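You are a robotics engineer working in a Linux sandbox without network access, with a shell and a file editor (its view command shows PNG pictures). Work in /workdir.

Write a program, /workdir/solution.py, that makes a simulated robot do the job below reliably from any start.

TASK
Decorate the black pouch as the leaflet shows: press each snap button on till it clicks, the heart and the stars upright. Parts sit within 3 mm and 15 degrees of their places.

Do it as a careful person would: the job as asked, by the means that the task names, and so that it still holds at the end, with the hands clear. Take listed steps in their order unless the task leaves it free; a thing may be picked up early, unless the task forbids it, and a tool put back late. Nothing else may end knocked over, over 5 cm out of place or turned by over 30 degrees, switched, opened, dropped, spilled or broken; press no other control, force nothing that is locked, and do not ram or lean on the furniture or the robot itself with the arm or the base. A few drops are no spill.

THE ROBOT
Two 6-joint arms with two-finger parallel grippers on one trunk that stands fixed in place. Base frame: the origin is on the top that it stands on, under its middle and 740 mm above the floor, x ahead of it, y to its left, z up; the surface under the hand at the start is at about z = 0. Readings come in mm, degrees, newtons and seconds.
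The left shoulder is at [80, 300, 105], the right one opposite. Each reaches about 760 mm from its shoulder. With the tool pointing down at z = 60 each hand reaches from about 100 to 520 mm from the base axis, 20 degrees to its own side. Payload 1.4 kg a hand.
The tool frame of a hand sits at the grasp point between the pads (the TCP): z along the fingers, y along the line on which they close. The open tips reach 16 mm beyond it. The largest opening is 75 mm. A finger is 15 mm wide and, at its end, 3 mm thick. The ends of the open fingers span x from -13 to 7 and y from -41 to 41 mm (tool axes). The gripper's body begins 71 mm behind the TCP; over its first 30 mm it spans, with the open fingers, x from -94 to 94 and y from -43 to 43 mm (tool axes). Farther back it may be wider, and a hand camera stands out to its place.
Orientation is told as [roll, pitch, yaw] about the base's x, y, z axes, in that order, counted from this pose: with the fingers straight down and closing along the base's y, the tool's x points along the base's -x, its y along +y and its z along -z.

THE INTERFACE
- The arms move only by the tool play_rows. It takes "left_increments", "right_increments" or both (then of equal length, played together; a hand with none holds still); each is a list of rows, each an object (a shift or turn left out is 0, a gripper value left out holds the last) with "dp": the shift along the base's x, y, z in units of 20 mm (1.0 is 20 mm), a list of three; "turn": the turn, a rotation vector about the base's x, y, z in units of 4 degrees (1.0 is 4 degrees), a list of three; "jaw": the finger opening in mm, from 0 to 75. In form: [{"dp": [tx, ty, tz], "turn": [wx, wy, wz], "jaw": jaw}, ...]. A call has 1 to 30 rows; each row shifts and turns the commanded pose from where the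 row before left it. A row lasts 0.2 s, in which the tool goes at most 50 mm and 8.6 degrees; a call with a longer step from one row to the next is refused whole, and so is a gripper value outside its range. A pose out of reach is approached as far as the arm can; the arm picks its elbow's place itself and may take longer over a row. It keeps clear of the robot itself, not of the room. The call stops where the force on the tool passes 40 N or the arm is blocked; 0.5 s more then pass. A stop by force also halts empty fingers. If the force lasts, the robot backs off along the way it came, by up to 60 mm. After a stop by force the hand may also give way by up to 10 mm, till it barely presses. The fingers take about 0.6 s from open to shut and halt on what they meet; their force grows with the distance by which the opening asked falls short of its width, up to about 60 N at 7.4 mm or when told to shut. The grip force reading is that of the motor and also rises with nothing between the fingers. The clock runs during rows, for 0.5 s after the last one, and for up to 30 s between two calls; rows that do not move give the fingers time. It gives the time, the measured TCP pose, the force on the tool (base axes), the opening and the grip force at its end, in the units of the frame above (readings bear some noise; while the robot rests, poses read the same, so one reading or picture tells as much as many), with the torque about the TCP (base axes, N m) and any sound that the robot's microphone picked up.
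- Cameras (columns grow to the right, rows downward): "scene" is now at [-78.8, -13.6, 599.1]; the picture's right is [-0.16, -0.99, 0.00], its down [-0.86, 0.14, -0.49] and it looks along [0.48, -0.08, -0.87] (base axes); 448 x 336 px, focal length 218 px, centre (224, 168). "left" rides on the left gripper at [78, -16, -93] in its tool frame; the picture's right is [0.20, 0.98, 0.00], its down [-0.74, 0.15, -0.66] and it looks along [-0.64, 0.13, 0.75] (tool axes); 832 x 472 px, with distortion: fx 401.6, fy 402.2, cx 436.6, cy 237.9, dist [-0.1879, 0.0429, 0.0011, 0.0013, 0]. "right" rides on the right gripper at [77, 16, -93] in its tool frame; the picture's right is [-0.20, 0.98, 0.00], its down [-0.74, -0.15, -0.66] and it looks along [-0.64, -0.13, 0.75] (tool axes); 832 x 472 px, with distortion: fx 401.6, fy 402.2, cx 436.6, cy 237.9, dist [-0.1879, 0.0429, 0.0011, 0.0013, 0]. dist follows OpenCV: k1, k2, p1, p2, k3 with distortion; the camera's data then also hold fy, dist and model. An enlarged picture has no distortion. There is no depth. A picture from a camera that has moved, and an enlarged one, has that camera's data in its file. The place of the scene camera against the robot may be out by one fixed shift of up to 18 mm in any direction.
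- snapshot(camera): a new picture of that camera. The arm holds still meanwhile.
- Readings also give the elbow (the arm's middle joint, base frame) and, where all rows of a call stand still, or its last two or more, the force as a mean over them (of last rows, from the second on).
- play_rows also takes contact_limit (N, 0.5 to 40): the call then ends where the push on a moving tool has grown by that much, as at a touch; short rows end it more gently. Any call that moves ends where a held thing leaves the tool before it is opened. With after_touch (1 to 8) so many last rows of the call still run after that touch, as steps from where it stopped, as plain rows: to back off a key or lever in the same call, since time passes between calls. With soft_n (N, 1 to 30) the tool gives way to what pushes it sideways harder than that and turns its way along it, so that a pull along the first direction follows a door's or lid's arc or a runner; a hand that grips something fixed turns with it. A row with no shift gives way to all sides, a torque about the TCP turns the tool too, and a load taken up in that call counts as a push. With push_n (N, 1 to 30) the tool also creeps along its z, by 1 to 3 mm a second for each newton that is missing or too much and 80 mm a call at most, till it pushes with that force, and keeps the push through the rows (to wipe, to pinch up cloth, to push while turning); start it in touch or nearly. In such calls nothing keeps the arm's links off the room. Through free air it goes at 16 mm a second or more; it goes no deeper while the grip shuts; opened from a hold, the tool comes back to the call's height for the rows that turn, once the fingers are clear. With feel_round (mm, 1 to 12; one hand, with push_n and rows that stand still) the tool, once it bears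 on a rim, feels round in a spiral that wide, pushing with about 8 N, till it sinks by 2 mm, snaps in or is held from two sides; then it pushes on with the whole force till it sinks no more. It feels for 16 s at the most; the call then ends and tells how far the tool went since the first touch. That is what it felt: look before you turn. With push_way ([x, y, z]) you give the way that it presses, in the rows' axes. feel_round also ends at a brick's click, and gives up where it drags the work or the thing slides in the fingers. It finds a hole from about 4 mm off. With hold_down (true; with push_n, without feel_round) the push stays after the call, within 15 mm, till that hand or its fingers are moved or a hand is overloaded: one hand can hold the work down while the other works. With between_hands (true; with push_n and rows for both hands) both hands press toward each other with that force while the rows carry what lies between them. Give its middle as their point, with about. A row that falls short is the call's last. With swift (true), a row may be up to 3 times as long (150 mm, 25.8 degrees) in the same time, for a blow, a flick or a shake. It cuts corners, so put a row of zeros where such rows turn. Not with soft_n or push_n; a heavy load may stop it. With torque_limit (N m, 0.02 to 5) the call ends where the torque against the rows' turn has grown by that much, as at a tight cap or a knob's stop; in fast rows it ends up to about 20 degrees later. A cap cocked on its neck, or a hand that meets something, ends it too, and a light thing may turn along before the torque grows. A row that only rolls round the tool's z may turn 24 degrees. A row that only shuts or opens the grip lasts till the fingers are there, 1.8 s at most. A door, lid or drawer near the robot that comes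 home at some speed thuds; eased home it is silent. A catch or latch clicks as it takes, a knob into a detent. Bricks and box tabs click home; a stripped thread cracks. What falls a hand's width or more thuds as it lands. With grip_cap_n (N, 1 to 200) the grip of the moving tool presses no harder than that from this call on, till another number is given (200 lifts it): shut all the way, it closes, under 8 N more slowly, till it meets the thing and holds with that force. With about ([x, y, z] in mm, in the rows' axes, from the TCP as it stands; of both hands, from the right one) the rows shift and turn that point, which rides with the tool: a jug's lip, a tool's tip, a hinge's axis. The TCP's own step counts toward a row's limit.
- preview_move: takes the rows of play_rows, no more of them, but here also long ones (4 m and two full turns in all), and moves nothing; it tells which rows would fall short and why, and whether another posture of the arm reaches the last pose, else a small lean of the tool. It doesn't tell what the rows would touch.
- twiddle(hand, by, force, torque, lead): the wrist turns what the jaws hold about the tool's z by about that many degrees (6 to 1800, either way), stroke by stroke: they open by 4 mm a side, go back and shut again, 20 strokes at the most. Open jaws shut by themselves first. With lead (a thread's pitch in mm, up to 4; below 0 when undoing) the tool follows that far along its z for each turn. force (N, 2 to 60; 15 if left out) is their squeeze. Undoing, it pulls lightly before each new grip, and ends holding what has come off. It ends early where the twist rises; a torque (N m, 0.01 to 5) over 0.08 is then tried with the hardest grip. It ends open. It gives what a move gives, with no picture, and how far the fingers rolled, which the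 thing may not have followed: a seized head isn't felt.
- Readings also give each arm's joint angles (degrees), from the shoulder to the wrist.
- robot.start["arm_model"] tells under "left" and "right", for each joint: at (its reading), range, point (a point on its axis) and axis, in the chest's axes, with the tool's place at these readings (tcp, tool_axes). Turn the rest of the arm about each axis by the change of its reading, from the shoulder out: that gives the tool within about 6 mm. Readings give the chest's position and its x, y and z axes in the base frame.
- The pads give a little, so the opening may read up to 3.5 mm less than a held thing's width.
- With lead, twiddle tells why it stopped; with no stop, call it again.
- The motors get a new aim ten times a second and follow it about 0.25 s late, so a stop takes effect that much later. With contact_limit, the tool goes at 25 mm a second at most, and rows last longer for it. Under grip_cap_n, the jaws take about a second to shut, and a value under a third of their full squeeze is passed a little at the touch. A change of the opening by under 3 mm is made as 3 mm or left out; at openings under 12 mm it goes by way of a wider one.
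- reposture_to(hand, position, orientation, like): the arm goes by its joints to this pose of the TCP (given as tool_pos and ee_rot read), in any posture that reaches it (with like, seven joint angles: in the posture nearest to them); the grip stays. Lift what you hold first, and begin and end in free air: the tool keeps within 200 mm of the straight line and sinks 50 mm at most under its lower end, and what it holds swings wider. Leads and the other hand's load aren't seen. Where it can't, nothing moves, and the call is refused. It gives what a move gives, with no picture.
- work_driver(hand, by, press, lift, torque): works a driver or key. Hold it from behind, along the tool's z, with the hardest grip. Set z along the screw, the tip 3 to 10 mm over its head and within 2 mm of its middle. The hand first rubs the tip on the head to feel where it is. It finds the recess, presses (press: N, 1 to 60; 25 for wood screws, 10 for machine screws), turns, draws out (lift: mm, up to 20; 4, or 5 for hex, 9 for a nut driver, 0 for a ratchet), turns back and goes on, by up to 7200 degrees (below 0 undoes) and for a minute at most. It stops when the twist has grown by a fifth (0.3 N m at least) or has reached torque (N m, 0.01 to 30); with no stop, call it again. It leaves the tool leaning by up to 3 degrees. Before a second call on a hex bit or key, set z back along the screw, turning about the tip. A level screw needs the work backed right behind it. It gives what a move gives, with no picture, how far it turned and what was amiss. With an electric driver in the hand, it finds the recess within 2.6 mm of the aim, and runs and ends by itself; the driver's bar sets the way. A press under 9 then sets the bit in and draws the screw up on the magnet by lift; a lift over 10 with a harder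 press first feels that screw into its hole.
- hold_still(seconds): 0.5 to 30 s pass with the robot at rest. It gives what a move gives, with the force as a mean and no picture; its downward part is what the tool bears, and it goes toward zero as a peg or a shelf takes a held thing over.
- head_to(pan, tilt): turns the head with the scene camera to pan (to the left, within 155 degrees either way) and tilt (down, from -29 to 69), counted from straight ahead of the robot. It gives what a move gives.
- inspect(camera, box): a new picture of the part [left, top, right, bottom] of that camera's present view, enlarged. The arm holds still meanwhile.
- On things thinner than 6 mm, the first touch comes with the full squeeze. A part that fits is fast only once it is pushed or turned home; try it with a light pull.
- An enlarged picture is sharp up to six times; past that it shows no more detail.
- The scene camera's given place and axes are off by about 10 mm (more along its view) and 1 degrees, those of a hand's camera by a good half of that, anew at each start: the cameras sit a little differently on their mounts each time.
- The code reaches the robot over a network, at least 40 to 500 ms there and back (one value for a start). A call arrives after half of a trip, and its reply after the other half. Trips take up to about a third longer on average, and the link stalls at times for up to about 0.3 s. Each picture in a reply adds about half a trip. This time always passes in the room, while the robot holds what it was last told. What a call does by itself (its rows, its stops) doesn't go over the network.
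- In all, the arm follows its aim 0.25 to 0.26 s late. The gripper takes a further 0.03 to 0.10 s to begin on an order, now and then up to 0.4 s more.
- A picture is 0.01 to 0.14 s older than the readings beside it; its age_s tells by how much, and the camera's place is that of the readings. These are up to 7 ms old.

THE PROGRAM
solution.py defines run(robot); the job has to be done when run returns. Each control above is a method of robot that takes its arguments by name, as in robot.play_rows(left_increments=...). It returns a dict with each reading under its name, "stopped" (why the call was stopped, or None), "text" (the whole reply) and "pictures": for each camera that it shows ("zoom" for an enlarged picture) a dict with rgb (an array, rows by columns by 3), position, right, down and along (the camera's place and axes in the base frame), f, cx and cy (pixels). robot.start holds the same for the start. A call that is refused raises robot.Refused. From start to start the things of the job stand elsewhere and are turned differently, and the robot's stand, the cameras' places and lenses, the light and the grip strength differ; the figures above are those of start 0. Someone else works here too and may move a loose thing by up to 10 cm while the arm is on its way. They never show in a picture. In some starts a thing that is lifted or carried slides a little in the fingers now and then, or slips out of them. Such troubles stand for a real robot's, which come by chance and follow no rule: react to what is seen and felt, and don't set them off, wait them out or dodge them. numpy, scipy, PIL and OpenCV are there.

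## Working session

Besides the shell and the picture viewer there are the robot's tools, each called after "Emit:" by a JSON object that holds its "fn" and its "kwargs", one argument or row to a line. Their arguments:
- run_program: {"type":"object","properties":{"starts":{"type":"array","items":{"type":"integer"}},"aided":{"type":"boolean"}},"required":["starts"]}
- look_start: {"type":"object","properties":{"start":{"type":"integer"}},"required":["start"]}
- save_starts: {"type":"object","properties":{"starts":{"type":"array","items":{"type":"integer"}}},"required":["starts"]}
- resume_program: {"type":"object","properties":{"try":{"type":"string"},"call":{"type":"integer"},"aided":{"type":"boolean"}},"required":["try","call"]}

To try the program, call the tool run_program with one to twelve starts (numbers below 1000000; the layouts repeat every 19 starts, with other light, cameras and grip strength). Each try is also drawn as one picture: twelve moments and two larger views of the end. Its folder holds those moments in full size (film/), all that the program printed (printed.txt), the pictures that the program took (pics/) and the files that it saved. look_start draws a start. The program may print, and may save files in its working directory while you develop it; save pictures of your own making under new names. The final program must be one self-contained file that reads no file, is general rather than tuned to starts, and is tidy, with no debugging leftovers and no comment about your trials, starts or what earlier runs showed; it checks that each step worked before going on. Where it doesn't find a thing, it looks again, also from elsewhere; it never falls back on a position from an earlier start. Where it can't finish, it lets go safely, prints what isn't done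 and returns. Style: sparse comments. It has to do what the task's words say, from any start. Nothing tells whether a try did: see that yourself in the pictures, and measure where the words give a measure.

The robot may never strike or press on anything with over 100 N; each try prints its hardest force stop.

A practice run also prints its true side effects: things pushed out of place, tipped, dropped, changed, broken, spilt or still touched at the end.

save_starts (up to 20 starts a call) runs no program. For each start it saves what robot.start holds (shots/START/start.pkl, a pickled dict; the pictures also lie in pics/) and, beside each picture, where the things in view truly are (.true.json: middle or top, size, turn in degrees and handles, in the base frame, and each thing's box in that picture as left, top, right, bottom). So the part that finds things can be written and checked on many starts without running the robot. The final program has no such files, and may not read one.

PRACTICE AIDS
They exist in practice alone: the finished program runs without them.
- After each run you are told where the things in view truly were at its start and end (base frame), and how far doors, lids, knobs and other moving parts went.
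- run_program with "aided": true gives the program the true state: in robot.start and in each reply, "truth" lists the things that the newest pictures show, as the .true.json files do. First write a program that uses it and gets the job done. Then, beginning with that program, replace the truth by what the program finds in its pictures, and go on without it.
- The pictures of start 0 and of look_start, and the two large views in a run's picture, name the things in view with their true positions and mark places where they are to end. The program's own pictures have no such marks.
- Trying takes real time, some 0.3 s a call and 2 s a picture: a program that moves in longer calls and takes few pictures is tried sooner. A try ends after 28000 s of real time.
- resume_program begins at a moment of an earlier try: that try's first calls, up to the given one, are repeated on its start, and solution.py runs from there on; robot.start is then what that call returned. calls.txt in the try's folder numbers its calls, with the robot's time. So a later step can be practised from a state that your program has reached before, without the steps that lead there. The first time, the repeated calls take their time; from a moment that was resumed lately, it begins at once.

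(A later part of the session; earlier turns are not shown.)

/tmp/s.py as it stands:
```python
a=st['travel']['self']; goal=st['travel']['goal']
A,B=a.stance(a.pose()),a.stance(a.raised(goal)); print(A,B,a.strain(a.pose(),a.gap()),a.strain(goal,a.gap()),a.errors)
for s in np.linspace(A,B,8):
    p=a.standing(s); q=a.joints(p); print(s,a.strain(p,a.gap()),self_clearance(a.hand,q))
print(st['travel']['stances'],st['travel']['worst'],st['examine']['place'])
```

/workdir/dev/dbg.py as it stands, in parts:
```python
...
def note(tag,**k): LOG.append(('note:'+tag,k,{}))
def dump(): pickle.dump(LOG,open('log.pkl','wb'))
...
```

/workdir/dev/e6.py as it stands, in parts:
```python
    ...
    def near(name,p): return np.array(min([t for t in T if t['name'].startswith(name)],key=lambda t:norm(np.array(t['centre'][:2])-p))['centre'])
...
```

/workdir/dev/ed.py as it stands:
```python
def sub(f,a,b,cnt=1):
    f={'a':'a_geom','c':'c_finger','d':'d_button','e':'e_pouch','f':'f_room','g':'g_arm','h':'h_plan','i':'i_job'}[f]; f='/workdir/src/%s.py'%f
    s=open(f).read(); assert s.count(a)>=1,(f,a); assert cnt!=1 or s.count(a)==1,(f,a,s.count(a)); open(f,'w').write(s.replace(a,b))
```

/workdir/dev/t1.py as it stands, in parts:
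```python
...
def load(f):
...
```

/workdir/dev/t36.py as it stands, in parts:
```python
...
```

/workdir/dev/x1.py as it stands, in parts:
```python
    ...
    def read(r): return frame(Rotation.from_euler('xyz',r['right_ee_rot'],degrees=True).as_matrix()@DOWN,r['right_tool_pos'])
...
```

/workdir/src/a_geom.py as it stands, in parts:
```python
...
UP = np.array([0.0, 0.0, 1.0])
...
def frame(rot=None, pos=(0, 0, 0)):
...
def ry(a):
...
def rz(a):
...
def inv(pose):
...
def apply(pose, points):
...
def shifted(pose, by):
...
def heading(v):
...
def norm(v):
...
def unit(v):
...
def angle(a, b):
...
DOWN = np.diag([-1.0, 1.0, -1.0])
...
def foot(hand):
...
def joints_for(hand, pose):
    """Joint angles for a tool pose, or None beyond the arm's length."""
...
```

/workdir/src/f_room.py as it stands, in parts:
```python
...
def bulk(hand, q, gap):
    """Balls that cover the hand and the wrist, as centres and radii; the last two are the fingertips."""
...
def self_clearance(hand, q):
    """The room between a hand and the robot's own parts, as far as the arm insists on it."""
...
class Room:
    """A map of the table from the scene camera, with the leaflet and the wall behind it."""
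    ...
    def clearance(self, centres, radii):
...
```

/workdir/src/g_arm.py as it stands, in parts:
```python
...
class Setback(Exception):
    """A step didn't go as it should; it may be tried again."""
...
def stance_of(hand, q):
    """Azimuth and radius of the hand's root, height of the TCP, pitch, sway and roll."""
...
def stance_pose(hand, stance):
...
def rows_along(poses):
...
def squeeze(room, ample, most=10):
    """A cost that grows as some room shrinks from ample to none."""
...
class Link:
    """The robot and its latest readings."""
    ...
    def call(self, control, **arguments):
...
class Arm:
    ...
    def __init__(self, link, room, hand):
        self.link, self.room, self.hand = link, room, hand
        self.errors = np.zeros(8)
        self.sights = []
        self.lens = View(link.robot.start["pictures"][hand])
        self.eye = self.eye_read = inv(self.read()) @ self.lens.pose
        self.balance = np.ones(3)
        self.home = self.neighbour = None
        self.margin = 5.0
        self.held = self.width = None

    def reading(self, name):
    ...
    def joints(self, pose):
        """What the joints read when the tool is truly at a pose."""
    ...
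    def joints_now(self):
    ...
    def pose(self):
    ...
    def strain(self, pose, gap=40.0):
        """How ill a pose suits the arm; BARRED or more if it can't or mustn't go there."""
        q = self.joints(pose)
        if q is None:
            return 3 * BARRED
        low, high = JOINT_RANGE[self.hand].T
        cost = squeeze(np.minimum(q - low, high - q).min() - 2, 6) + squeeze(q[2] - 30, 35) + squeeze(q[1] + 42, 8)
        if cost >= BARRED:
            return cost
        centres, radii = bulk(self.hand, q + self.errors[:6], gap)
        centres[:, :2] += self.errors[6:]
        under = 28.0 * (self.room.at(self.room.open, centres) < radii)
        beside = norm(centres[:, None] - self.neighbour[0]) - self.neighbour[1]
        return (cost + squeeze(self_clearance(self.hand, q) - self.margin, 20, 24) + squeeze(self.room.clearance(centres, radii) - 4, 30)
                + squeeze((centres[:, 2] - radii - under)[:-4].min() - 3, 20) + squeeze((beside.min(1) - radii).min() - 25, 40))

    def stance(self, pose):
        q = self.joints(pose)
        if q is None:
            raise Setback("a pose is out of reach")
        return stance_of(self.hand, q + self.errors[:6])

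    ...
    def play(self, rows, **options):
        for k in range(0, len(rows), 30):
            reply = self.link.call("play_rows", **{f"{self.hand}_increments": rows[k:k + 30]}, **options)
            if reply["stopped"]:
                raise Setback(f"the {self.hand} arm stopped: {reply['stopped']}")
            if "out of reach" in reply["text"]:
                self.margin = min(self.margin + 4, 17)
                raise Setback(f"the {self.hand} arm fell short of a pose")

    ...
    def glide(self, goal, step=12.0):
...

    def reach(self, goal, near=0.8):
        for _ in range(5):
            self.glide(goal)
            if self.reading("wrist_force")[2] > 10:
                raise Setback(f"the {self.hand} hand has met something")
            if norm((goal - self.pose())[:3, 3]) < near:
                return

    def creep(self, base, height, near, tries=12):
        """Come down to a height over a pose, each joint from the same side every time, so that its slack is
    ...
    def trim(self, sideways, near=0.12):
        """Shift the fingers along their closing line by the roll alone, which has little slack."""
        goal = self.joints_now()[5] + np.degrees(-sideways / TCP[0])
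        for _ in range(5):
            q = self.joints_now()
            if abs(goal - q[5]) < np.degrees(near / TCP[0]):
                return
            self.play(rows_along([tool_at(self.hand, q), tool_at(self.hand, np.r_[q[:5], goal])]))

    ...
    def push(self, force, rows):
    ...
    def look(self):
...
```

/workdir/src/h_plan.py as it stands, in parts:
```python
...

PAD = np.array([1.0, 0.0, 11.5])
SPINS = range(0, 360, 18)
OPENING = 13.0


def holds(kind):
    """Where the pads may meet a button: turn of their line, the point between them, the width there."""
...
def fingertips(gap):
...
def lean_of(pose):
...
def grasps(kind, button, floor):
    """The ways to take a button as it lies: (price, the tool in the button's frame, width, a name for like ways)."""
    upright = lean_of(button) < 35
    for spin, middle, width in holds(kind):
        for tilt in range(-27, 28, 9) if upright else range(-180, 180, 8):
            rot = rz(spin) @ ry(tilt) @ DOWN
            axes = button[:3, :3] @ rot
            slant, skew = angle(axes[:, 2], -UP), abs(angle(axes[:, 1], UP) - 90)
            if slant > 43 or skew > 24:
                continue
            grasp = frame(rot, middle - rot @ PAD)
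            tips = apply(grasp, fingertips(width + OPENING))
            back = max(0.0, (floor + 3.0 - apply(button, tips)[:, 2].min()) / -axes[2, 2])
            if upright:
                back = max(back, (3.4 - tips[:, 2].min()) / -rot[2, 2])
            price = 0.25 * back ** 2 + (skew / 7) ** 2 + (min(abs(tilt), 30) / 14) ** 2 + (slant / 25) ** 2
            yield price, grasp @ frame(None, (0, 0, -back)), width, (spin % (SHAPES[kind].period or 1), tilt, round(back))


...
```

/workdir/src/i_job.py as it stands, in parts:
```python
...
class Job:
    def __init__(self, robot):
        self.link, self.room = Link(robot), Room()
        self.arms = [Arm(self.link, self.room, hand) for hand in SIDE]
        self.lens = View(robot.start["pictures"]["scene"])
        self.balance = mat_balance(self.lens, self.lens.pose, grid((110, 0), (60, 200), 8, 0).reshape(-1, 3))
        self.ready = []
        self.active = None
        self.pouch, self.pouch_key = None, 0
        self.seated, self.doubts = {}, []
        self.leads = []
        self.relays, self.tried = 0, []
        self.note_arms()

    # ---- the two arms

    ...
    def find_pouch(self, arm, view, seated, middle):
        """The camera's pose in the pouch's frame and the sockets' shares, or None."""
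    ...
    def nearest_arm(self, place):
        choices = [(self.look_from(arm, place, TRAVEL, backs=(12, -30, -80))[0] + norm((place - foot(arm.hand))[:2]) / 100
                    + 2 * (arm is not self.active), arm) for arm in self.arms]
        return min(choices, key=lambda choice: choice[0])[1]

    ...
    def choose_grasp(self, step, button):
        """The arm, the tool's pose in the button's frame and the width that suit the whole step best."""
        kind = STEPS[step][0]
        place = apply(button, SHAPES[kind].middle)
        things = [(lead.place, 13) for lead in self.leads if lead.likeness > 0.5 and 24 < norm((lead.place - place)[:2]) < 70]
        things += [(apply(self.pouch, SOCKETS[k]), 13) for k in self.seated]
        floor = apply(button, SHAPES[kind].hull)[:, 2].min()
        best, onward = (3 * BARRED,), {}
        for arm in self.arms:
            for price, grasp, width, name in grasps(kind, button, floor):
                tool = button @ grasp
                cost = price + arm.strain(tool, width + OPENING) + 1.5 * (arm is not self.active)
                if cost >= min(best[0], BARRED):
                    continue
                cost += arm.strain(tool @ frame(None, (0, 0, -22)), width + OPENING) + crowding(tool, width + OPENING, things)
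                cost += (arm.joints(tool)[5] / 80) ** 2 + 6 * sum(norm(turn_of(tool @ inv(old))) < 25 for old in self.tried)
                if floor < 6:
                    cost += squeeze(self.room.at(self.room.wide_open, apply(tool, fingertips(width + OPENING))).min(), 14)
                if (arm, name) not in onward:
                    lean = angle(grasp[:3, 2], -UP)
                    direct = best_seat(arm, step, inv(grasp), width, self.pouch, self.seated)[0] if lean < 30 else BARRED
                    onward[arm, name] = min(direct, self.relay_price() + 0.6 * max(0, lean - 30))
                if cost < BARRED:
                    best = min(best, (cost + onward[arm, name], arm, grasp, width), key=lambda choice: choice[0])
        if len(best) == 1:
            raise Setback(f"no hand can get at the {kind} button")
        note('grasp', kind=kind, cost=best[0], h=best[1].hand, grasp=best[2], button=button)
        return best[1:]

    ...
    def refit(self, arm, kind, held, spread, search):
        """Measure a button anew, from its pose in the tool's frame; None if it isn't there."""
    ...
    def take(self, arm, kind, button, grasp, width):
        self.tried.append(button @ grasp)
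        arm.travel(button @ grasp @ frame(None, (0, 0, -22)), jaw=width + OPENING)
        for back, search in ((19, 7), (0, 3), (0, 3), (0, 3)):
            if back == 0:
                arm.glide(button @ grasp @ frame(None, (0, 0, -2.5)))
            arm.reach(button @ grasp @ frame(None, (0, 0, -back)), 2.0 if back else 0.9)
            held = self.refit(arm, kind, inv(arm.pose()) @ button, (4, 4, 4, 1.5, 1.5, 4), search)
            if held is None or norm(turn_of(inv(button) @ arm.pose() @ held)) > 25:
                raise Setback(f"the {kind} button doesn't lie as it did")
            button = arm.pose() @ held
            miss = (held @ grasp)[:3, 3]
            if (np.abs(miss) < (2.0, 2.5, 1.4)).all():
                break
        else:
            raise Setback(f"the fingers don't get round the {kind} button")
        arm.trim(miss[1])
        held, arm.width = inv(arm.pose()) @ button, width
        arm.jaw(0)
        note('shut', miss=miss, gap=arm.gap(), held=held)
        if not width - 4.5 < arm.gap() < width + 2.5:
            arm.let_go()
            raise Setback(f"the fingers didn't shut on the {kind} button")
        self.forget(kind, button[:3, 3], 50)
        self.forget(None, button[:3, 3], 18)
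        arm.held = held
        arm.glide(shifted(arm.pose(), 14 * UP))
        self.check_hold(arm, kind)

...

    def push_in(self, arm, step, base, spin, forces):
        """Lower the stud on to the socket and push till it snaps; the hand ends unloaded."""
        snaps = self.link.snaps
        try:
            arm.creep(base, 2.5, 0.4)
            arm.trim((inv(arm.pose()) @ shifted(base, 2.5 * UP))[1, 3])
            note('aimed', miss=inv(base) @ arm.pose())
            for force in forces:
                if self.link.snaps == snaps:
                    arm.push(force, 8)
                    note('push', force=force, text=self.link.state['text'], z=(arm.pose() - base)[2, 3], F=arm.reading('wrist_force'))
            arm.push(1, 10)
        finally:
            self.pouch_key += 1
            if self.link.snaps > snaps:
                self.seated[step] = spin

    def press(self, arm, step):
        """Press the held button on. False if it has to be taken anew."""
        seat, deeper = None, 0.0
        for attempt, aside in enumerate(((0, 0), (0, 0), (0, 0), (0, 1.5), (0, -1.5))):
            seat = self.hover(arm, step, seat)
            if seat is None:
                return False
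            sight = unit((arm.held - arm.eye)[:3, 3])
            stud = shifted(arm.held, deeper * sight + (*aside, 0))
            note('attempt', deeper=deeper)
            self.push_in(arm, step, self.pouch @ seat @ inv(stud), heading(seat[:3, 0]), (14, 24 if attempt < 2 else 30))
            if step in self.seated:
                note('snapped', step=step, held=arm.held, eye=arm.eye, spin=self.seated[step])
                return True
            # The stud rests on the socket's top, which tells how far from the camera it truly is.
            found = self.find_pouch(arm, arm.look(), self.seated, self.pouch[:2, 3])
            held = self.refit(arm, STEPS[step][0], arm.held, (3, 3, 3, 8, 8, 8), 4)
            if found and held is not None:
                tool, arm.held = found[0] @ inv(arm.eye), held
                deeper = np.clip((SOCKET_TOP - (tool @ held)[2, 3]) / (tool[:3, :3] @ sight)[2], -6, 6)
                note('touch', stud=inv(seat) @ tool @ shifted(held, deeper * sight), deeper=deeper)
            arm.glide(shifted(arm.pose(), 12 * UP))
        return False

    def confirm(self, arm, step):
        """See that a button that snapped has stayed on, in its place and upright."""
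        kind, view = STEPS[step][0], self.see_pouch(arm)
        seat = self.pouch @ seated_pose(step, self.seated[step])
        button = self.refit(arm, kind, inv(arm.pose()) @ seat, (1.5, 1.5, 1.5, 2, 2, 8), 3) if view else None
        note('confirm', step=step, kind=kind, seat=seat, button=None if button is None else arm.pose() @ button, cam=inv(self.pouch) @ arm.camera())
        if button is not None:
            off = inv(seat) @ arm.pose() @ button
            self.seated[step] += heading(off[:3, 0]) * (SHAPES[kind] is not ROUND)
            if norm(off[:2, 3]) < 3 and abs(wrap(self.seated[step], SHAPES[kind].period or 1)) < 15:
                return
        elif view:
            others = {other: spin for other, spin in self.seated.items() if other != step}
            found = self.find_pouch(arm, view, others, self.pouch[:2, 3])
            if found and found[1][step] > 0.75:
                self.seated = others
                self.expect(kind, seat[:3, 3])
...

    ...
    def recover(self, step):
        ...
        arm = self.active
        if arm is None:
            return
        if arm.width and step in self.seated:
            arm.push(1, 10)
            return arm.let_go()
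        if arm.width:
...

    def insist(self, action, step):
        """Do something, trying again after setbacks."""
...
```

```bash
cd /workdir && cat > /tmp/p.py <<'E'
exec(open('dev/ed.py').read())
# late snap
sub('g','''        for k in range(0, len(rows), 30):
            reply = self.link.call("play_rows", **{f"{self.hand}_increments": rows[k:k + 30]}, **options)
''','''        for k in range(0, len(rows), 30):
            snaps = self.link.snaps
            reply = self.link.call("play_rows", **{f"{self.hand}_increments": rows[k:k + 30]}, **options)
            if self.link.snaps > snaps and self.width and not options:
                raise Setback("the held button snapped in before or after the push")
''')
sub('g','''    def reach(self, goal, near=0.8):
        for _ in range(5):
            self.glide(goal)
            if self.reading("wrist_force")[2] > 10:
                raise Setback(f"the {self.hand} hand has met something")
            if norm((goal - self.pose())[:3, 3]) < near:
                return
''','''    def reach(self, goal, near):
        """Go to a pose; False if the hand has come to rest on something instead."""
        for _ in range(5):
            self.glide(goal)
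            if self.reading("wrist_force")[2] > 7:
                self.push(1, 6)
                return False
            if norm((goal - self.pose())[:3, 3]) < near:
                break
        return True
''')
sub('g','''        self.margin = 5.0
''','''        self.margin, self.setbacks = 5.0, 0
''')
sub('i','''            arm.reach(button @ grasp @ frame(None, (0, 0, -back)), 2.0 if back else 0.9)
''','''            free = arm.reach(button @ grasp @ frame(None, (0, 0, -back)), 2.0 if back else 0.9)
''')
sub('i','''            if (np.abs(miss) < (2.0, 2.5, 1.4)).all():
                break
''','''            if (np.abs(miss) < (2.0, 2.5, 1.4 if free else 3.0)).all():
                break
            if not free and miss[2] > 5:
                raise Setback(f"the {arm.hand} hand has met something")
''')
sub('i','''    def push_in(self, arm, step, base, spin, forces):
        """Lower the stud on to the socket and push till it snaps; the hand ends unloaded."""
        snaps = self.link.snaps
        try:
            arm.creep(base, 2.5, 0.4)
            arm.trim((inv(arm.pose()) @ shifted(base, 2.5 * UP))[1, 3])
            note('aimed', miss=inv(base) @ arm.pose())
            for force in forces:
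                if self.link.snaps == snaps:
                    arm.push(force, 8)
                    note('push', force=force, text=self.link.state['text'], z=(arm.pose() - base)[2, 3], F=arm.reading('wrist_force'))
            arm.push(1, 10)
        finally:
            self.pouch_key += 1
            if self.link.snaps > snaps:
                self.seated[step] = spin
''','''    def push_in(self, arm, base, forces):
        """Lower the stud on to the socket and push till it snaps, which it tells; the hand ends unloaded."""
        snaps = self.link.snaps
        arm.creep(base, 2.5, 0.4)
        arm.trim((inv(arm.pose()) @ shifted(base, 2.5 * UP))[1, 3])
        note('aimed', miss=inv(base) @ arm.pose())
        for force in forces:
            if self.link.snaps == snaps:
                arm.push(force, 8)
                note('push', force=force, text=self.link.state['text'], z=(arm.pose() - base)[2, 3], F=arm.reading('wrist_force'))
        arm.push(1, 10)
        return self.link.snaps > snaps

    def stud_depth(self, arm, step):
        """How far the stud seems to be from the level of the socket's top along the line of sight, or None."""
        found = self.find_pouch(arm, arm.look(), self.seated, self.pouch[:2, 3])
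        held = self.refit(arm, STEPS[step][0], arm.held, (3, 3, 3, 8, 8, 8), 4)
        if found is None or held is None:
            return None
        tool, arm.held = found[0] @ inv(arm.eye), held
        sight = unit((held - arm.eye)[:3, 3])
        note('touch', stud=inv(frame(None, SOCKETS[step])) @ tool @ held, deeper=(SOCKET_TOP - (tool @ held)[2, 3]) / (tool[:3, :3] @ sight)[2])
        return (SOCKET_TOP - (tool @ held)[2, 3]) / (tool[:3, :3] @ sight)[2]

    def lift_off(self, arm, step):
        """Lift the button after a push that didn't snap. False if the pouch comes along."""
        arm.play([{}])
        arm.reach(shifted(arm.pose(), 12 * UP), 3.0)
        depth = self.stud_depth(arm, step)
        return depth is None or depth > 3
''')
s=open('src/i_job.py').read()
a=s.index("            sight = unit((arm.held - arm.eye)[:3, 3])\n            stud = shifted")
b=s.index("    def confirm(")
s=s[:a]+'''            stud = shifted(arm.held, deeper * unit((arm.held - arm.eye)[:3, 3]) + (*aside, 0))
            note('attempt', deeper=deeper)
            snaps, stuck = self.link.snaps, False
            try:
                if not self.push_in(arm, self.pouch @ seat @ inv(stud), (14, 24 if attempt < 2 else 30)):
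                    # The stud rests on the socket's top, which tells how far from the camera it truly is.
                    deeper = np.clip(self.stud_depth(arm, step) or deeper, -6, 6)
                    stuck = not self.lift_off(arm, step)
                if stuck:
                    arm.push(24, 10)
                    arm.push(1, 10)
            finally:
                self.pouch_key += 1
                if stuck or self.link.snaps > snaps:
                    self.seated[step] = heading(seat[:3, 0])
            if step in self.seated:
                note('snapped', step=step, held=arm.held, eye=arm.eye, spin=self.seated[step])
                return True
        return False

'''+s[b:]
open('src/i_job.py','w').write(s)
# grasps
sub('h','''PAD = np.array([1.0, 0.0, 11.5])
SPINS = range(0, 360, 18)
''','''SPINS = range(0, 360, 18)
TILTS = (0, -9, 9, -18, 18, -27, 27, -35, 35, -42, 42)
''')
sub('h','''    upright = lean_of(button) < 35
    for spin, middle, width in holds(kind):
        for tilt in range(-27, 28, 9) if upright else range(-180, 180, 8):
''','''    upright = lean_of(button) < 35
    # Beside a round button the fingertips must stay above its socket; the others are wider than that.
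    depth, lowest, weight = (11.5, 3.2, 0.25) if SHAPES[kind] is ROUND else (10.5, 1.8, 0.5)
    for spin, middle, width in holds(kind):
        for tilt in TILTS if upright else range(-180, 180, 8):
''')
sub('h','''            grasp = frame(rot, middle - rot @ PAD)
            tips = apply(grasp, fingertips(width + OPENING))
            back = max(0.0, (floor + 3.0 - apply(button, tips)[:, 2].min()) / -axes[2, 2])
            if upright:
                back = max(back, (3.4 - tips[:, 2].min()) / -rot[2, 2])
            price = 0.25 * back ** 2''','''            grasp = frame(rot, middle - rot @ [np.clip(1 - tilt * upright / 9, -2.5, 2.5), 0, depth])
            tips = apply(grasp, fingertips(width + OPENING))
            back = max(0.0, (floor + lowest - 0.3 - apply(button, tips)[:, 2].min()) / -axes[2, 2])
            if upright:
                back = max(back, (lowest + 0.2 - tips[:, 2].min()) / -rot[2, 2])
            price = weight * back ** 2''')
# an arm that keeps failing gives way to the other
sub('i','''                cost = price + arm.strain(tool, width + OPENING) + 1.5 * (arm is not self.active)
                if cost >= min(best[0], BARRED):
                    continue
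''','''                cost = price + arm.strain(tool, width + OPENING) + 1.5 * (arm is not self.active)
                if cost >= BARRED or cost + arm.reluctance() >= best[0]:
                    continue
''')
sub('i','''best = min(best, (cost + onward[arm, name], arm, grasp, width)''','''best = min(best, (cost + onward[arm, name] + arm.reluctance(), arm, grasp, width)''')
sub('i','''                    + 2 * (arm is not self.active), arm) for arm in self.arms]''','''                    + 2 * (arm is not self.active) + arm.reluctance() / 4, arm) for arm in self.arms]''')
sub('g','''    def stance(self, pose):
''','''    def reluctance(self):
        """A cost for an arm that keeps failing at the present step."""
        return 12.0 * max(0, self.setbacks - 1)

    def stance(self, pose):
''')
sub('i','''        if arm is None:
            return
        if arm.width and step in self.seated:''','''        if arm is None:
            return
        arm.setbacks += 1
        if arm.width and step in self.seated:''')
sub('i','''            self.relays, self.tried = 0, []
            self.insist(lambda''','''            self.relays, self.tried = 0, []
            for arm in self.arms:
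                arm.setbacks = 0
            self.insist(lambda''')
E
python /tmp/p.py && grep -n "PAD" src/* dev/rep.py dev/t36.py; python dev/build.py e12; cat dev/e12.py dev/dbg.py
```

```text
undefined place in top
2032 lines
TROUBLES=(Exception,)
_run=run
def run(robot):
    robot=Spy(robot)
    try: _run(robot)
    finally:
        dump(); print('setbacks',[(k['step'],k['text'][-70:]) for n,k,r in LOG if n=='note:setback'][:12])


import pickle,time,traceback
np.set_printoptions(precision=2, suppress=True, linewidth=200)
LOG=[]
class Spy:
    def __init__(s,robot,replay=None,upto=0):
        s._r=robot; s.Refused=robot.Refused; s.n=0; s.old=[]; s.start=robot.start
        if replay:
            L=pickle.load(open(replay+'/log.pkl','rb')); s.start=L[0][2]; s.old=[e for e in L[1:] if not e[0].startswith('note')][:upto]
        s.truth=s.start.get('truth',[]); LOG.append(('start',{},s.start)); globals()['SPY']=s
    def __getattr__(s,name):
        def f(**k):
            if s.n<len(s.old):
                assert s.old[s.n][0]==name,(s.n,name,s.old[s.n][0]); r=s.old[s.n][2]
            else:
                t=time.time()
                try: r=getattr(s._r,name)(**k)
                except s.Refused as e: s.n+=1; LOG.append((name,k,{'refused':str(e)})); raise
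                r['wall']=(t,time.time()-t,time.process_time())
            s.n+=1; LOG.append((name,k,r))
            if r.get('truth'): s.truth=r['truth']
            return r
        return f
def note(tag,**k): LOG.append(('note:'+tag,k,{}))
def dump(): pickle.dump(LOG,open('log.pkl','wb'))
def extra(r): return [l for l in r['text'].split('\n') if not l.startswith(('left_','right_','left joints','right joints','time','chest','head'))]
```

```bash
cd /workdir && cat > /tmp/p.py <<'E'
exec(open('dev/ed.py').read())
sub('g','''            if self.reading("wrist_force")[2] > 7:''','''            if self.reading("wrist_force")[2] > 7 and goal[2, 3] < self.pose()[2, 3]:''')
E
python /tmp/p.py; cat > dev/swap.py <<'E'
import glob as _g,time
N={'note':lambda *a,**k:None}
for _f in sorted(_g.glob('src/[a-w]_*.py')): exec(open(_f).read(),N)
job=st['run']['job'] if 'job' in st['run'] else st['decorate']['self']
job.__class__=N['Job']; job.room.__class__=N['Room']
for a in job.arms: a.__class__=N['Arm']; a.__dict__.setdefault('setbacks',0)
E
cat > /tmp/s1.py <<'E'
exec(open('dev/swap.py').read())
L_=st['choose_grasp']; button,step=L_['button'],L_['step']
N['note']=lambda t,**k:print(t,k['cost'].round(1),k['h'],'tilt',round(angle(k['grasp'][:3,2],-UP)),job.arms[k['h']=='right'].joints(button@k['grasp']).round())
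for d in ((0,0),(-10,0),(-20,0),(-30,0),(-45,0),(-20,-20),(-20,20)):
    b=shifted(button,(*d,0)); print(b[:3,3].round(),end=' '); t=time.time()
    N['note']=lambda t,**k:print(t,k['cost'].round(1),k['h'],'tilt',round(angle(k['grasp'][:3,2],-UP)),job.arms[k['h']=='right'].joints(b@k['grasp']).round(),end=' ')
    try: job.choose_grasp(step,b)
    except Exception as e: print(e,end=' ')
    print(round(time.time()-t,1))
E
python dev/replay.py runs/022_start6 /tmp/s1.py "no hand"; python dev/replay.py runs/022_start15 /tmp/s1.py "no hand"
```

```text
192 ['init', 'choose_grasp', 'fetch', 'do_step', '<lambda>', 'insist', 'decorate', 'run', '<module>']
[128. 334.   3.] no hand can get at the red button 0.1
[118. 334.   3.] no hand can get at the red button 0.1
[108. 334.   3.] no hand can get at the red button 0.1
[ 98. 334.   3.] no hand can get at the red button 0.1
[ 83. 334.   3.] no hand can get at the red button 0.1
[108. 314.   3.] no hand can get at the red button 0.1
[108. 354.   3.] no hand can get at the red button 0.1
setbacks []
131 ['init', 'choose_grasp', 'fetch', 'do_step', '<lambda>', 'insist', 'decorate', 'run', '<module>']
[ 85. 247.   3.] no hand can get at the star button 0.0
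[ 75. 247.   3.] no hand can get at the star button 0.0
[ 65. 247.   3.] no hand can get at the star button 0.0
[ 55. 247.   3.] no hand can get at the star button 0.0
[ 40. 247.   3.] no hand can get at the star button 0.0
[ 65. 227.   3.] no hand can get at the star button 0.0
[ 65. 267.   3.] no hand can get at the star button 0.0
setbacks [(2, "the fingers didn't shut on the star button")]
```

```bash
cd /workdir && cat > /tmp/s2.py <<'E'
exec(open('dev/swap.py').read())
L_=st['choose_grasp']; button,step=L_['button'],L_['step']; kind=STEPS[step][0]
for arm in job.arms:
    print(arm.hand,arm.errors.round(1),arm.margin)
    out=[]
    for price,grasp,width,name in N['grasps'](kind,button,3):
        tool=button@grasp; q=arm.joints(tool)
        if q is None: continue
        low,high=JOINT_RANGE[arm.hand].T
        c,r=bulk(arm.hand,q+arm.errors[:6],width+13); c[:,:2]+=arm.errors[6:]
        under=28.0*(job.room.at(job.room.open,c)<r)
        beside=norm(c[:,None]-arm.neighbour[0])-arm.neighbour[1]
        t=[np.minimum(q-low,high-q).min()-2,q[2]-30,q[1]+42,N['self_clearance'](arm.hand,q)-arm.margin,job.room.clearance(c,r)-4,(c[:,2]-r-under)[:-4].min()-3,(c[:,2]-r)[:-4].min()-3,(beside.min(1)-r).min()-25]
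        out.append((min(t[:5]+t[6:]),name,q.round(),np.round(t)))
    for o in sorted(out,key=lambda o:-o[0])[:6]: print(round(o[0]),*o[1:])
E
python dev/replay.py runs/022_start6 /tmp/s2.py "no hand"; python dev/replay.py runs/022_start15 /tmp/s2.py 114
```

```text
192 ['init', 'choose_grasp', 'fetch', 'do_step', '<lambda>', 'insist', 'decorate', 'run', '<module>']
left [ -0.2   0.1  -0.1  -1.8  -0.1  -1.2 -15.3   1.8] 5.0
-1 (0, 35, 0) [ 30.  14. 133.  71.  -4.   5.] [ 15. 103.  56.  -1. 185.  -7.  21. 537.]
-2 (0, 42, 0) [ 19.  22. 129.  74.   1.  -0.] [ 12.  99.  64.  -2. 137. -17.  11. 541.]
-5 (0, 35, 0) [ 41.  13. 134.  70.  -7.  11.] [ 16. 104.  55.  -5. 229.  -7.  21. 540.]
-6 (0, 27, 1) [ 40.   4. 138.  68.  -6.  13.] [ 18. 108.  46.  -6. 238.   3.  31. 525.]
-7 (0, 27, 1) [ 30.   5. 136.  68.  -3.   6.] [ 18. 106.  47.  -7. 200.   3.  31. 526.]
-7 (0, 18, 1) [ 38.  -7. 142.  65.  -5.  16.] [ 21. 112.  35.  -7. 249.  12.  40. 509.]
right [ 0.4 -0.4  1.7 -0.3 -1.8  2.2 -5.4  4.7] 5.0
-20 (0, 35, 0) [  73.   67.   36.   53.   29. -136.] [-20.   6. 109. -10. 221.  23.  23. -20.]
-21 (0, 42, 0) [  72.   62.   51.   39.   35. -137.] [-21.  21. 104.  -9. 214.  14.  14. -20.]
-33 (0, -42, 3) [79. 68. 28. 46. 21. 19.] [ 24.  -2. 110. -20. 276.  -9.  19. -33.]
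-35 (0, -42, 3) [82. 61. 41. 36.  7.  3.] [ 37.  11. 103. -24. 292.  -9.  19. -35.]
-39 (0, 27, 1) [  78.   61.   45.   51.   15. -155.] [-39.  15. 103. -18. 255.  19.  33. -28.]
-40 (0, 35, 0) [  77.   54.   62.   32.   19. -156.] [-40.  32.  96. -17. 247.   3.  24. -27.]
setbacks []
114 ['f', 'picture', 'zoom', 'measure', 'examine', 'locate', 'fetch', 'do_step', '<lambda>', 'insist', 'decorate', 'run', '<module>']
Stopped: (137, 'head_to', 'inspect').
Not done: the star button is not on.
Not done: the red button is not on.
Not done: the orange button is not on.
Not done: the yellow button is not on.
Not done: the green button is not on.
Not done: the teal button is not on.
Not done: the blue button is not on.
Not done: the purple button is not on.
setbacks [(2, '^^^^^\n  File "<string>", line 2, in <module>\nKeyError: \'choose_grasp\'\n'), (2, "    ^^^^^^^^^^^^^^^^^^\nAssertionError: (116, 'snapshot', 'play_rows')\n"), (2, "      ^^^^^^^^^^^^^^^^^^\nAssertionError: (118, 'snapshot', 'inspect')\n"), (2, "     ^^^^^^^^^^^^^^^^^^\nAssertionError: (121, 'play_rows', 'inspect')\n"), (2, "    ^^^^^^^^^^^^^^^^^^\nAssertionError: (129, 'snapshot', 'play_rows')\n"), (2, "    ^^^^^^^^^^^^^^^^^^\nAssertionError: (130, 'play_rows', 'snapshot')\n"), (2, "     ^^^^^^^^^^^^^^^^^^\nAssertionError: (131, 'play_rows', 'inspect')\n"), (2, "      ^^^^^^^^^^^^^^^^^^\nAssertionError: (133, 'head_to', 'snapshot')\n"), (2, "       ^^^^^^^^^^^^^^^^^^\nAssertionError: (134, 'head_to', 'inspect')\n"), (2, "     ^^^^^^^^^^^^^^^^^^\nAssertionError: (135, 'head_to', 'play_rows')\n"), (2, "      ^^^^^^^^^^^^^^^^^^\nAssertionError: (136, 'head_to', 'snapshot')\n"), (2, "       ^^^^^^^^^^^^^^^^^^\nAssertionError: (137, 'head_to', 'inspect')\n")]
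```

```bash
cd /workdir && grep -l preview dev/*.py; cat dev/e11.py | head -40; cat dev/t28.py | head -50; cat runs/022_start6/calls.txt | sed -n 186,196p | cut -c1-160
```

```text
dev/e11.py
dev/e8.py
def run(robot):
    import re
    link=Link(robot); room=Room(); out=[]
    rng=np.random.default_rng(int(abs(robot.start['left_tool_pos'][2])*10))
    arms=[Arm(link,room,h) for h in SIDE]
    t0=time.time()
    for i in range(700):
        arm=arms[i%2]; h=arm.hand; sd=SIDE[h]
        z=rng.choice([12,35,64,rng.uniform(10,130)]); pitch=np.clip(rng.normal(0,17),-42,42); sway=np.clip(rng.normal(0,9),-28,28); roll=rng.uniform(-115,115); gap=float(rng.choice([20,33,40,75]))
        if i%10<7:
            az=rng.uniform(-100,125)*sd
            S=[np.array([az,r,z,pitch,sway,roll]) for r in np.linspace(290,80,22)+rng.uniform(0,10)]
        else:
            r=rng.uniform(200,430)
            S=[np.array([az*sd,r,z,pitch,sway,roll]) for az in np.linspace(-50,-113,22)+rng.uniform(0,3)]
        a=stance_of(h,arm.joints_now()); mid=np.array([a[0],290,100,0,0,0]); mid2=np.array([S[0][0],min(S[0][1],290),100,0,0,S[0][5]])
        S=[mid,*np.linspace(mid,mid2,7)[1:]]+S
        rows=rows_along([arm.read()]+[stance_pose(h,s) for s in S]); rows[0]['jaw']=gap
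        try: text=robot.preview_move(**{h+'_increments':rows})['text']
        except robot.Refused as e: text='refused '+str(e)
        out.append((h,gap,S,text))
    pickle.dump(out,open('self.pkl','wb')); print(time.time()-t0); print([o[3][:200] for o in out[:3]])
exec(open('dev/lib.py').read())
hit,free=pickle.load(open('dev/self.pkl','rb'))
def prep(items):
    T=[];W=[];SE=[]
    for h,g,q,*_ in items:
        if h=='right': q=q*[-1,1,1,1,-1,-1]
        sh,el,wr,root,tool=links('left',q); T.append(tool); W.append(frame(rz(q[0])@ry(q[1:4].sum()-180),root)); SE.append((sh,el,wr))
    return [np.array(a) for a in (T,W,SE)]
H=prep(hit); Fr=prep(free[::7]); F0=foot('left')
x0=np.r_[85,-19,-118,16, -74,46,-66,24, -9,45,-58,26, -37,0,-155,38, 0,40,6,8, 77,0,-4,29, 0,0,74,50,
         45, 72,41,41, 5,80,-122,371,25, 50,30, 45, 30,45]
def dists(x,D):
    T,W,SE=D; b=x[:28].reshape(7,4); n=len(T); C=[];R=[]
    def add(P,p,r): C.append(np.einsum('nij,nj->ni',P[:,:3,:3],np.broadcast_to(p,(n,3)))+P[:,:3,3]); R.append(r)
    add(T,b[0,:3],b[0,3]); add(T,b[3,:3]*[1,0,1],b[3,3])
    for k in (1,2,4):
        for s in (1,-1): add(T,b[k,:3]*[1,s,1],b[k,3])
    add(W,b[5,:3]*[1,0,1],b[5,3]); y=x[28:]
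    for t in (0,.2,.4,.6): C.append(SE[:,2]*(1-t)+SE[:,1]*t); R.append(y[11] if t else b[6,3])
    C=np.stack(C,1); R=np.array(R)
    def rod(a,b_,r):
        a=np.broadcast_to(a,(n,3))[:,None]; d=np.broadcast_to(b_,(n,3))[:,None]-a
        t=np.clip(((C-a)*d).sum(2)/(d*d).sum(2),0,1); return norm(C-a-t[...,None]*d)-r-R
    d=np.stack([rod(SE[:,0],SE[:,1],y[0]),rod(F0+[0,-y[1],y[2]],F0+[0,y[1],y[2]],y[3]),
        rod([y[4],0,y[5]],[y[6],0,y[7]],y[8]),rod([0,0,y[10]],[y[12]-30,0,y[10]+y[13]],y[9])],2)
    d[:,9:,0]=99
    return d
def soft(x,D,T):
    d=dists(x,D).reshape(len(D[0]),-1); m=d.min(1); return m-T*np.log(np.exp(-(d-m[:,None])/T).sum(1))
x=x0.astype(float)
for T in (3,1,.3):
    r=least_squares(lambda x:np.r_[soft(x,H,T)/3,np.minimum(soft(x,Fr,T),0)/3,(x-x0)/20],x,loss='soft_l1',max_nfev=25); x=r.x
    print(T,np.percentile(soft(x,H,.01),[0,1,5,25,50,75,95,99,100]))
print(x[:28].reshape(7,4).round(),x[28:].round())
d=dists(x,H); k=d.reshape(len(d),-1).argmin(1); print(np.bincount(k,minlength=d[0].size).reshape(d[0].shape).T)
e=d.reshape(len(d),-1).min(1)
for i in np.argsort(-e)[:10]: h,g,q,p,t=hit[i]; print(round(e[i]),g,(stance_of(h,q)*[SIDE[h],1,1,1,SIDE[h],SIDE[h]]).round(),divmod(int(k[i]),4),round(t,1),q[1:4].round())
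186 292.8 s play_rows
187 292.9 s snapshot
188 293.6 s inspect
189 295.6 s play_rows
190 300.3 s play_rows
191 300.5 s snapshot
192 300.9 s inspect
193 302.2 s play_rows
194 302.4 s snapshot
195 302.7 s inspect
196 304.1 s play_rows
```

```bash
cd /workdir && cat > dev/e13.py <<'E'
def run(robot):
    link=Link(robot); room=Room(); out=[]
    arm=Arm(link,room,'left'); h='left'; t0=time.time()
    for bearing in (-90,-65,-40,-15,0,22,45,70):
        for tilt in (9,18,27,35,42):
            for spin in range(-72,73,18):
              for gap in (33.,):
                P=[frame(rz(bearing+spin)@ry(tilt)@DOWN,foot(h)+rz(bearing)[:,0]*r+10*UP) for r in np.arange(150,48,-4.5)]
                Q=[joints_for(h,p) for p in P]
                if Q[0] is None or abs(Q[0][5])>116: continue
                s0=stance_of(h,Q[0]); a=stance_of(h,arm.joints_now()); mid=np.array([a[0],290,100,0,0,0]); mid2=np.array([s0[0],290,100,0,0,s0[5]])
                S=[mid,*np.linspace(mid,mid2,4)[1:],(mid2+s0)/2]
                rows=rows_along([arm.read()]+[stance_pose(h,s) for s in S]+P); rows[0]['jaw']=gap
                try: text=robot.preview_move(**{h+'_increments':rows})['text']
                except robot.Refused as e: text='refused '+str(e)
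                out.append((bearing,tilt,spin,gap,P,text))
    pickle.dump(out,open('near.pkl','wb')); print(len(out),time.time()-t0); print([o[5][:200] for o in out[:2]])
E
python dev/build.py e13
```

```text
undefined place in top
2042 lines
```

Emit:
{"fn": "run_program", "kwargs": {
  "starts": [6],
  "aided": true
}}

```text
start 6: the program ran to its end; ended at 68 s after 360 calls; force stops 0; side effects: none; picture: runs/027_start6/film.png
truly, at the start (base frame, mm): leather pouch middle [346.0, 88.0, 7.0], turned -95.0 degrees; round snap button middle [149.0, 209.0, 8.0], turned -162.0 degrees; star snap button middle [387.0, 399.0, 6.0], turned 74.0 degrees; round snap button middle [401.0, 307.0, 8.0], turned 105.0 degrees; round snap button middle [170.0, -71.0, 8.0], turned -4.0 degrees; round snap button middle [122.0, -18.0, 8.0], turned 62.0 degrees; heart snap button middle [463.0, -141.0, 7.0], turned 111.0 degrees; star snap button middle [201.0, 183.0, 6.0], turned 153.0 degrees; round snap button middle [216.0, -116.0, 8.0], turned -45.0 degrees; spare snap button middle [318.0, 374.0, 17.0], turned -90.0 degrees; button board middle [295.0, 330.0, 6.0], turned -90.0 degrees; leaflet middle [557.0, 131.0, 133.0], turned -95.0 degrees; spare snap button middle [318.0, -110.0, 17.0], turned -90.0 degrees; button board middle [295.0, -110.0, 6.0], turned -90.0 degrees; suede tassel middle [649.0, -310.0, 305.0], turned -91.0 degrees; suede tassel middle [649.0, -220.0, 305.0], turned -96.0 degrees
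truly, at the end (base frame, mm): leather pouch middle [346.0, 88.0, 7.0], turned -95.0 degrees; round snap button middle [149.0, 209.0, 8.0], turned -162.0 degrees; star snap button middle [387.0, 399.0, 6.0], turned 74.0 degrees; round snap button middle [401.0, 307.0, 8.0], turned 105.0 degrees; round snap button middle [170.0, -71.0, 8.0], turned -4.0 degrees; round snap button middle [122.0, -18.0, 8.0], turned 62.0 degrees; heart snap button middle [463.0, -141.0, 7.0], turned 111.0 degrees; star snap button middle [201.0, 183.0, 6.0], turned 153.0 degrees; round snap button middle [216.0, -116.0, 8.0], turned -45.0 degrees; spare snap button middle [318.0, 374.0, 17.0], turned -90.0 degrees; button board middle [295.0, 330.0, 6.0], turned -90.0 degrees; leaflet middle [557.0, 131.0, 133.0], turned -95.0 degrees; spare snap button middle [318.0, -110.0, 17.0], turned -90.0 degrees; button board middle [295.0, -110.0, 6.0], turned -90.0 degrees; suede tassel middle [649.0, -310.0, 305.0], turned -91.0 degrees; suede tassel middle [649.0, -220.0, 305.0], turned -96.0 degrees
360 274.3063156604767
["left hand would fall short: row 4, 5, 6, 7, 8, 9, 10, 11, 12, 13, 14, 15, 16, 17, 18, 19, 20, 21, 22, 23, 24, 25, 26, 27, 28 (row 4: the arm would meet the robot's body; short by 97.0 mm and 34.0 degr", "left hand would fall short: row 4, 5, 6, 7, 8, 9, 10, 11, 12, 13, 14, 15, 16, 17, 18, 19, 20, 21, 22, 23, 24, 25, 26, 27, 28 (row 4: the arm would meet the robot's body; short by 86.0 mm and 28.0 degr"]
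```

```bash
cd /workdir && cat > dev/t40.py <<'E'
exec(open('dev/lib.py').read())
import re
out=pickle.load(open('runs/027_start6/near.pkl','rb'))
R=np.arange(150,48,-4.5); tab={}; hits=[]
for b,t,s,g,P,text in out:
    m=re.search(r'fall short: row (\d+)',text); k=int(m.group(1))-6 if m else len(P)
    why=re.search(r'row \d+: ([^;)]*)',text); why=why.group(1) if why else ''
    if k<=0: tab[b,t,s]='   --   '; continue
    q=joints_for('left',P[k-1]); c=self_clearance('left',q); lo,hi=JOINT_RANGE['left'].T
    tab[b,t,s]='%4d%s%+3d'%(R[k-1],'/' if 'body' in why else '*',c)
    if 'body' in why: hits.append((b,t,s,P[k-1],P[k],c))
for b in sorted({k[0] for k in tab}):
    print('bearing',b)
    for t in (9,18,27,35,42): print('  %2d'%t,*[tab.get((b,t,s),'        ') for s in range(-72,73,18)])
pickle.dump(hits,open('dev/near_hits.pkl','wb'))
E
python dev/t40.py
```

```text
bearing -90
   9    --       --       --       --       --     150/ +3  127/ +2  150/ +6    --   
  18    --       --       --       --       --       --     123/ +0  141/ +1    --   
  27    --       --       --       --       --       --     118/ -2  136/ -1    --   
  35    --       --       --       --       --       --     114/ -3  132/ -4    --   
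  42    --       --       --       --       --       --     105/ -6  127/ -6    --   
bearing -65
   9    --       --     141/ +4  145/ -2  145/ +2  118/ +0   87/ +1   96/ +2  127/ +5
  18    --     150/ +4  136/ +5  132/ +0  127/ +1  105/ +0   82/ -1   73/ -3  118/ +1
  27    --       --     132/ +1  118/ +0  109/ +0   91/ -2   82/ -1   73/ -3   91/ -6
  35    --       --     127/ -1  109/ -6   96/ -7   87/ -5   78/ -4   69/ -4   82/ -9
  42    --       --       --     109/ -6   96/ -7   82/ -8   73/ -7   64/ -7   78/-10
bearing -40
   9  136/ -2  132/ +0  141/ +4  150/ +1  145/ +2  118/ +0   82/ +3   91/ +0  114/ +2
  18  136/ -4  132/ +3  132/ +4  132/ +0  127/ +1  105/ +0   73/ -2   73/ -2  105/ +2
  27  136/ -4  127/ +1  118/ +1  118/ +0  109/ +0   91/ -2   69/ -4   64/ -2   87/ +0
  35  141/ +0  123/ +0  109/ +0  100/ -3   96/ +0   78/ -4   64/ -5   60/ -4   78/ -2
  42  141/ +0  123/ +2  109/ +3   91/ -3   82/ -2   69/ -5   60/ -5   55/ -7   73/ -5
bearing -15
   9  114/ +2  109/ +2  141/ +4  150/ +1  145/ +2  114/ -2   82/ +3   91/ +0  114/ +2
  18  105/ -4  109/ +0  132/ +4  132/ +0  127/ +1  105/ +0   73/ -2   73/ -2  105/ +2
  27  109/ -1  109/ +1  118/ +1  118/ +0  109/ +0   91/ -2   69/ -4   69/ +0   87/ +0
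  35  109/ -2  105/ +0  105/ -2  100/ -3   91/ -4   78/ -4   64/ -5   64/ -3   82/ +0
  42  109/ -3  100/ -1   91/ -6   87/ -5   82/ -2   69/ -5   60/ -5   55/-10   78/ -3
bearing 0
   9  114/ +2  109/ +2  141/ +4  150/ +1  145/ +2  118/ +0   78/ +1   91/ +0  114/ +2
  18  105/ +2  109/ +0  132/ +4  132/ +0  127/ +1  100/ -3   73/ -2   78/ -4  105/ +2
  27   91/ -4  114/ +4  118/ +1  118/ +0  109/ +0   91/ -2   69/ -4   78/ -2   91/ -4
  35  100/ +1  105/ +0  105/ -2  100/ -3   96/ +0   78/ -4   64/ -5   78/ +0   87/ -8
  42  100/ +0  100/ -1   91/ -6   87/ -5   82/ -2   69/ -5   60/ -5   73/ -1   91/ -3
bearing 22
   9  114/ +2  109/ +2  141/ +4  150/ +1  145/ +2  114/ -2  100/ +3  105/ -3  114/ -1
  18  105/ +2  109/ +0  132/ +4  132/ +0  127/ +1  105/ +0   96/ +3  105/ -2  114/ -3
  27   91/ -2  114/ +4  118/ +1  118/ +0  109/ +0   91/ -2   91/ +3  105/ +0  114/ -5
  35  100/ +1  105/ +0  105/ -2  100/ -3   96/ +0   82/ -1   87/ +2  105/ +1  114/ -6
  42  100/ +0  100/ -1   91/ -6   87/ -5   82/ -2   73/ -2   87/ +4  100/ -1  114/ -7
bearing 45
   9  114/ +2  109/ +2  141/ +4  150/ +1  145/ +2  118/ +0  123/ +0  136/ +0  141/ -4
  18  105/ +2  114/ +3  132/ +4  132/ +0  132/ +5  105/ +0  118/ +1  132/ -1  141/ -5
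  27   91/ -2  114/ +4  118/ +1  118/ +0  109/ +0  100/ -1  114/ +1  132/ +1  141/ -5
  35  100/ +1  105/ +0  105/ -2  100/ -3   96/ +0   96/ -5  114/ +1  127/ +0  141/ -4
  42  100/ +0  100/ -1   91/ -6   87/ -5   82/ -6   96/ -4  109/ -1  123/ +0  141/ -3
bearing 70
   9  136/ +4  109/ +2  141/ +4  150/ +1  145/ +2  118/ -1  136/ +2  150/ +0    --   
  18  132/ +2  109/ +0  132/ +4  132/ +0  127/ +1  114/ -4  132/ +0  145/ +0    --   
  27  118/ -2  114/ +4  118/ +1  118/ +0  109/ +0  114/ -4  127/ -3  141/ +0    --   
  35  100/ -7  105/ +0  105/ -2  100/ -3   96/ -7  109/ -7  123/ -6  141/ +0    --   
  42  100/ -7  100/ -1   91/ -6   87/ -5   91/-10  105/ -9  123/ -6  136/ -3    --   
```

```bash
cd /workdir && cat > /tmp/p.py <<'E'
exec(open('dev/ed.py').read())
sub('g','''        under = 28.0 * (self.room.at(self.room.open, centres) < radii)
        beside = norm(centres[:, None] - self.neighbour[0]) - self.neighbour[1]
        return (cost + squeeze(self_clearance(self.hand, q) - self.margin, 20, 24) + squeeze(self.room.clearance(centres, radii) - 4, 30)
                + squeeze((centres[:, 2] - radii - under)[:-4].min() - 3, 20) + squeeze((beside.min(1) - radii).min() - 25, 40))
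''','''        heights, cluttered = (centres[:, 2] - radii)[:-4], (self.room.at(self.room.open, centres) < radii)[:-4]
        beside = norm(centres[:, None] - self.neighbour[0]) - self.neighbour[1]
        margin = max([-4.0] + [needed for balk, needed in self.balks if np.abs(q - balk).max() < 14])
        return (cost + squeeze(self_clearance(self.hand, q) - margin, 29, 48) + squeeze(self.room.clearance(centres, radii) - 4, 30)
                + squeeze(heights.min() - 3, 20) + squeeze(heights[cluttered].min(initial=99) - 17, 31, 38)
                + squeeze((beside.min(1) - radii).min() - 25, 40))
''')
sub('g','''                self.margin = min(self.margin + 4, 17)
''','''                q = self.joints_now()
                self.balks.append((q, min(self_clearance(self.hand, q) + 3, 20)))
''')
sub('g','''        self.margin, self.setbacks = 5.0, 0
''','''        self.balks, self.setbacks = [], 0
''')
E
python /tmp/p.py; sed -i "s/a.__dict__.setdefault('setbacks',0)/a.__dict__.setdefault('setbacks',0); a.__dict__.setdefault('balks',[])/" dev/swap.py
cat > /tmp/s1.py <<'E'
exec(open('dev/swap.py').read())
L_=st['choose_grasp']; button,step=L_['button'],L_['step']
for d in ((45,0),(20,0),(0,0),(-5,0),(-10,0),(-20,0),(-10,-20),(-20,-40),(-10,20)):
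    b=shifted(button,(*d,0)); print(b[:3,3].round(),end=' '); t=time.time()
    N['note']=lambda t,**k:print(t,k['cost'].round(1),k['h'],'tilt',round(angle(k['grasp'][:3,2],-UP)),job.arms[k['h']=='right'].joints(b@k['grasp']).round(),N['self_clearance'](k['h'],job.arms[k['h']=='right'].joints(b@k['grasp'])).round(),end=' ')
    try: job.choose_grasp(step,b)
    except Exception as e: print(e,end=' ')
    print(round(time.time()-t,1))
E
python dev/replay.py runs/022_start6 /tmp/s1.py "no hand"; python dev/replay.py runs/022_start15 /tmp/s1.py "no hand" | head -10
```

```text
192 ['init', 'choose_grasp', 'fetch', 'do_step', '<lambda>', 'insist', 'decorate', 'run', '<module>']
[173. 334.   3.] grasp 1.1 left tilt 0 [ 25. -18. 144.  57.  -1.  30.] 26.0 0.1
[148. 334.   3.] grasp 10.8 left tilt 9 [ 32. -13. 143.  62.  -4.  22.] 16.0 0.1
[128. 334.   3.] grasp 81.3 left tilt 27 [ 30.   5. 136.  68.  -3.   6.] -2.0 0.1
[123. 334.   3.] grasp 104.5 left tilt 35 [ 31.  13. 134.  71.  -3.   5.] 1.0 0.1
[118. 334.   3.] grasp 122.7 left tilt 35 [ 32.  12. 135.  71.  -3.   4.] -3.0 0.1
[108. 334.   3.] no hand can get at the red button 0.1
[118. 314.   3.] grasp 112.4 left tilt 35 [ 27.  11. 137.  70.  -6.   8.] -1.0 0.1
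[108. 294.   3.] no hand can get at the red button 0.1
[118. 354.   3.] grasp 116.6 left tilt 35 [ 36.  15. 132.  72.  -0.   1.] -2.0 0.1
setbacks []
131 ['init', 'choose_grasp', 'fetch', 'do_step', '<lambda>', 'insist', 'decorate', 'run', '<module>']
[130. 247.   3.] grasp 65.2 left tilt 27 [-48. -11. 142.  64.   6. -37.] 8.0 0.1
[105. 247.   3.] no hand can get at the star button 0.0
[ 85. 247.   3.] no hand can get at the star button 0.0
[ 80. 247.   3.] no hand can get at the star button 0.0
[ 75. 247.   3.] no hand can get at the star button 0.0
[ 65. 247.   3.] no hand can get at the star button 0.0
[ 75. 227.   3.] no hand can get at the star button 0.0
[ 65. 207.   3.] grasp 125.7 left tilt 42 [-26.  14. 134.  72. -20.   0.] 1.0 0.0
[ 75. 267.   3.] no hand can get at the star button 0.0
```

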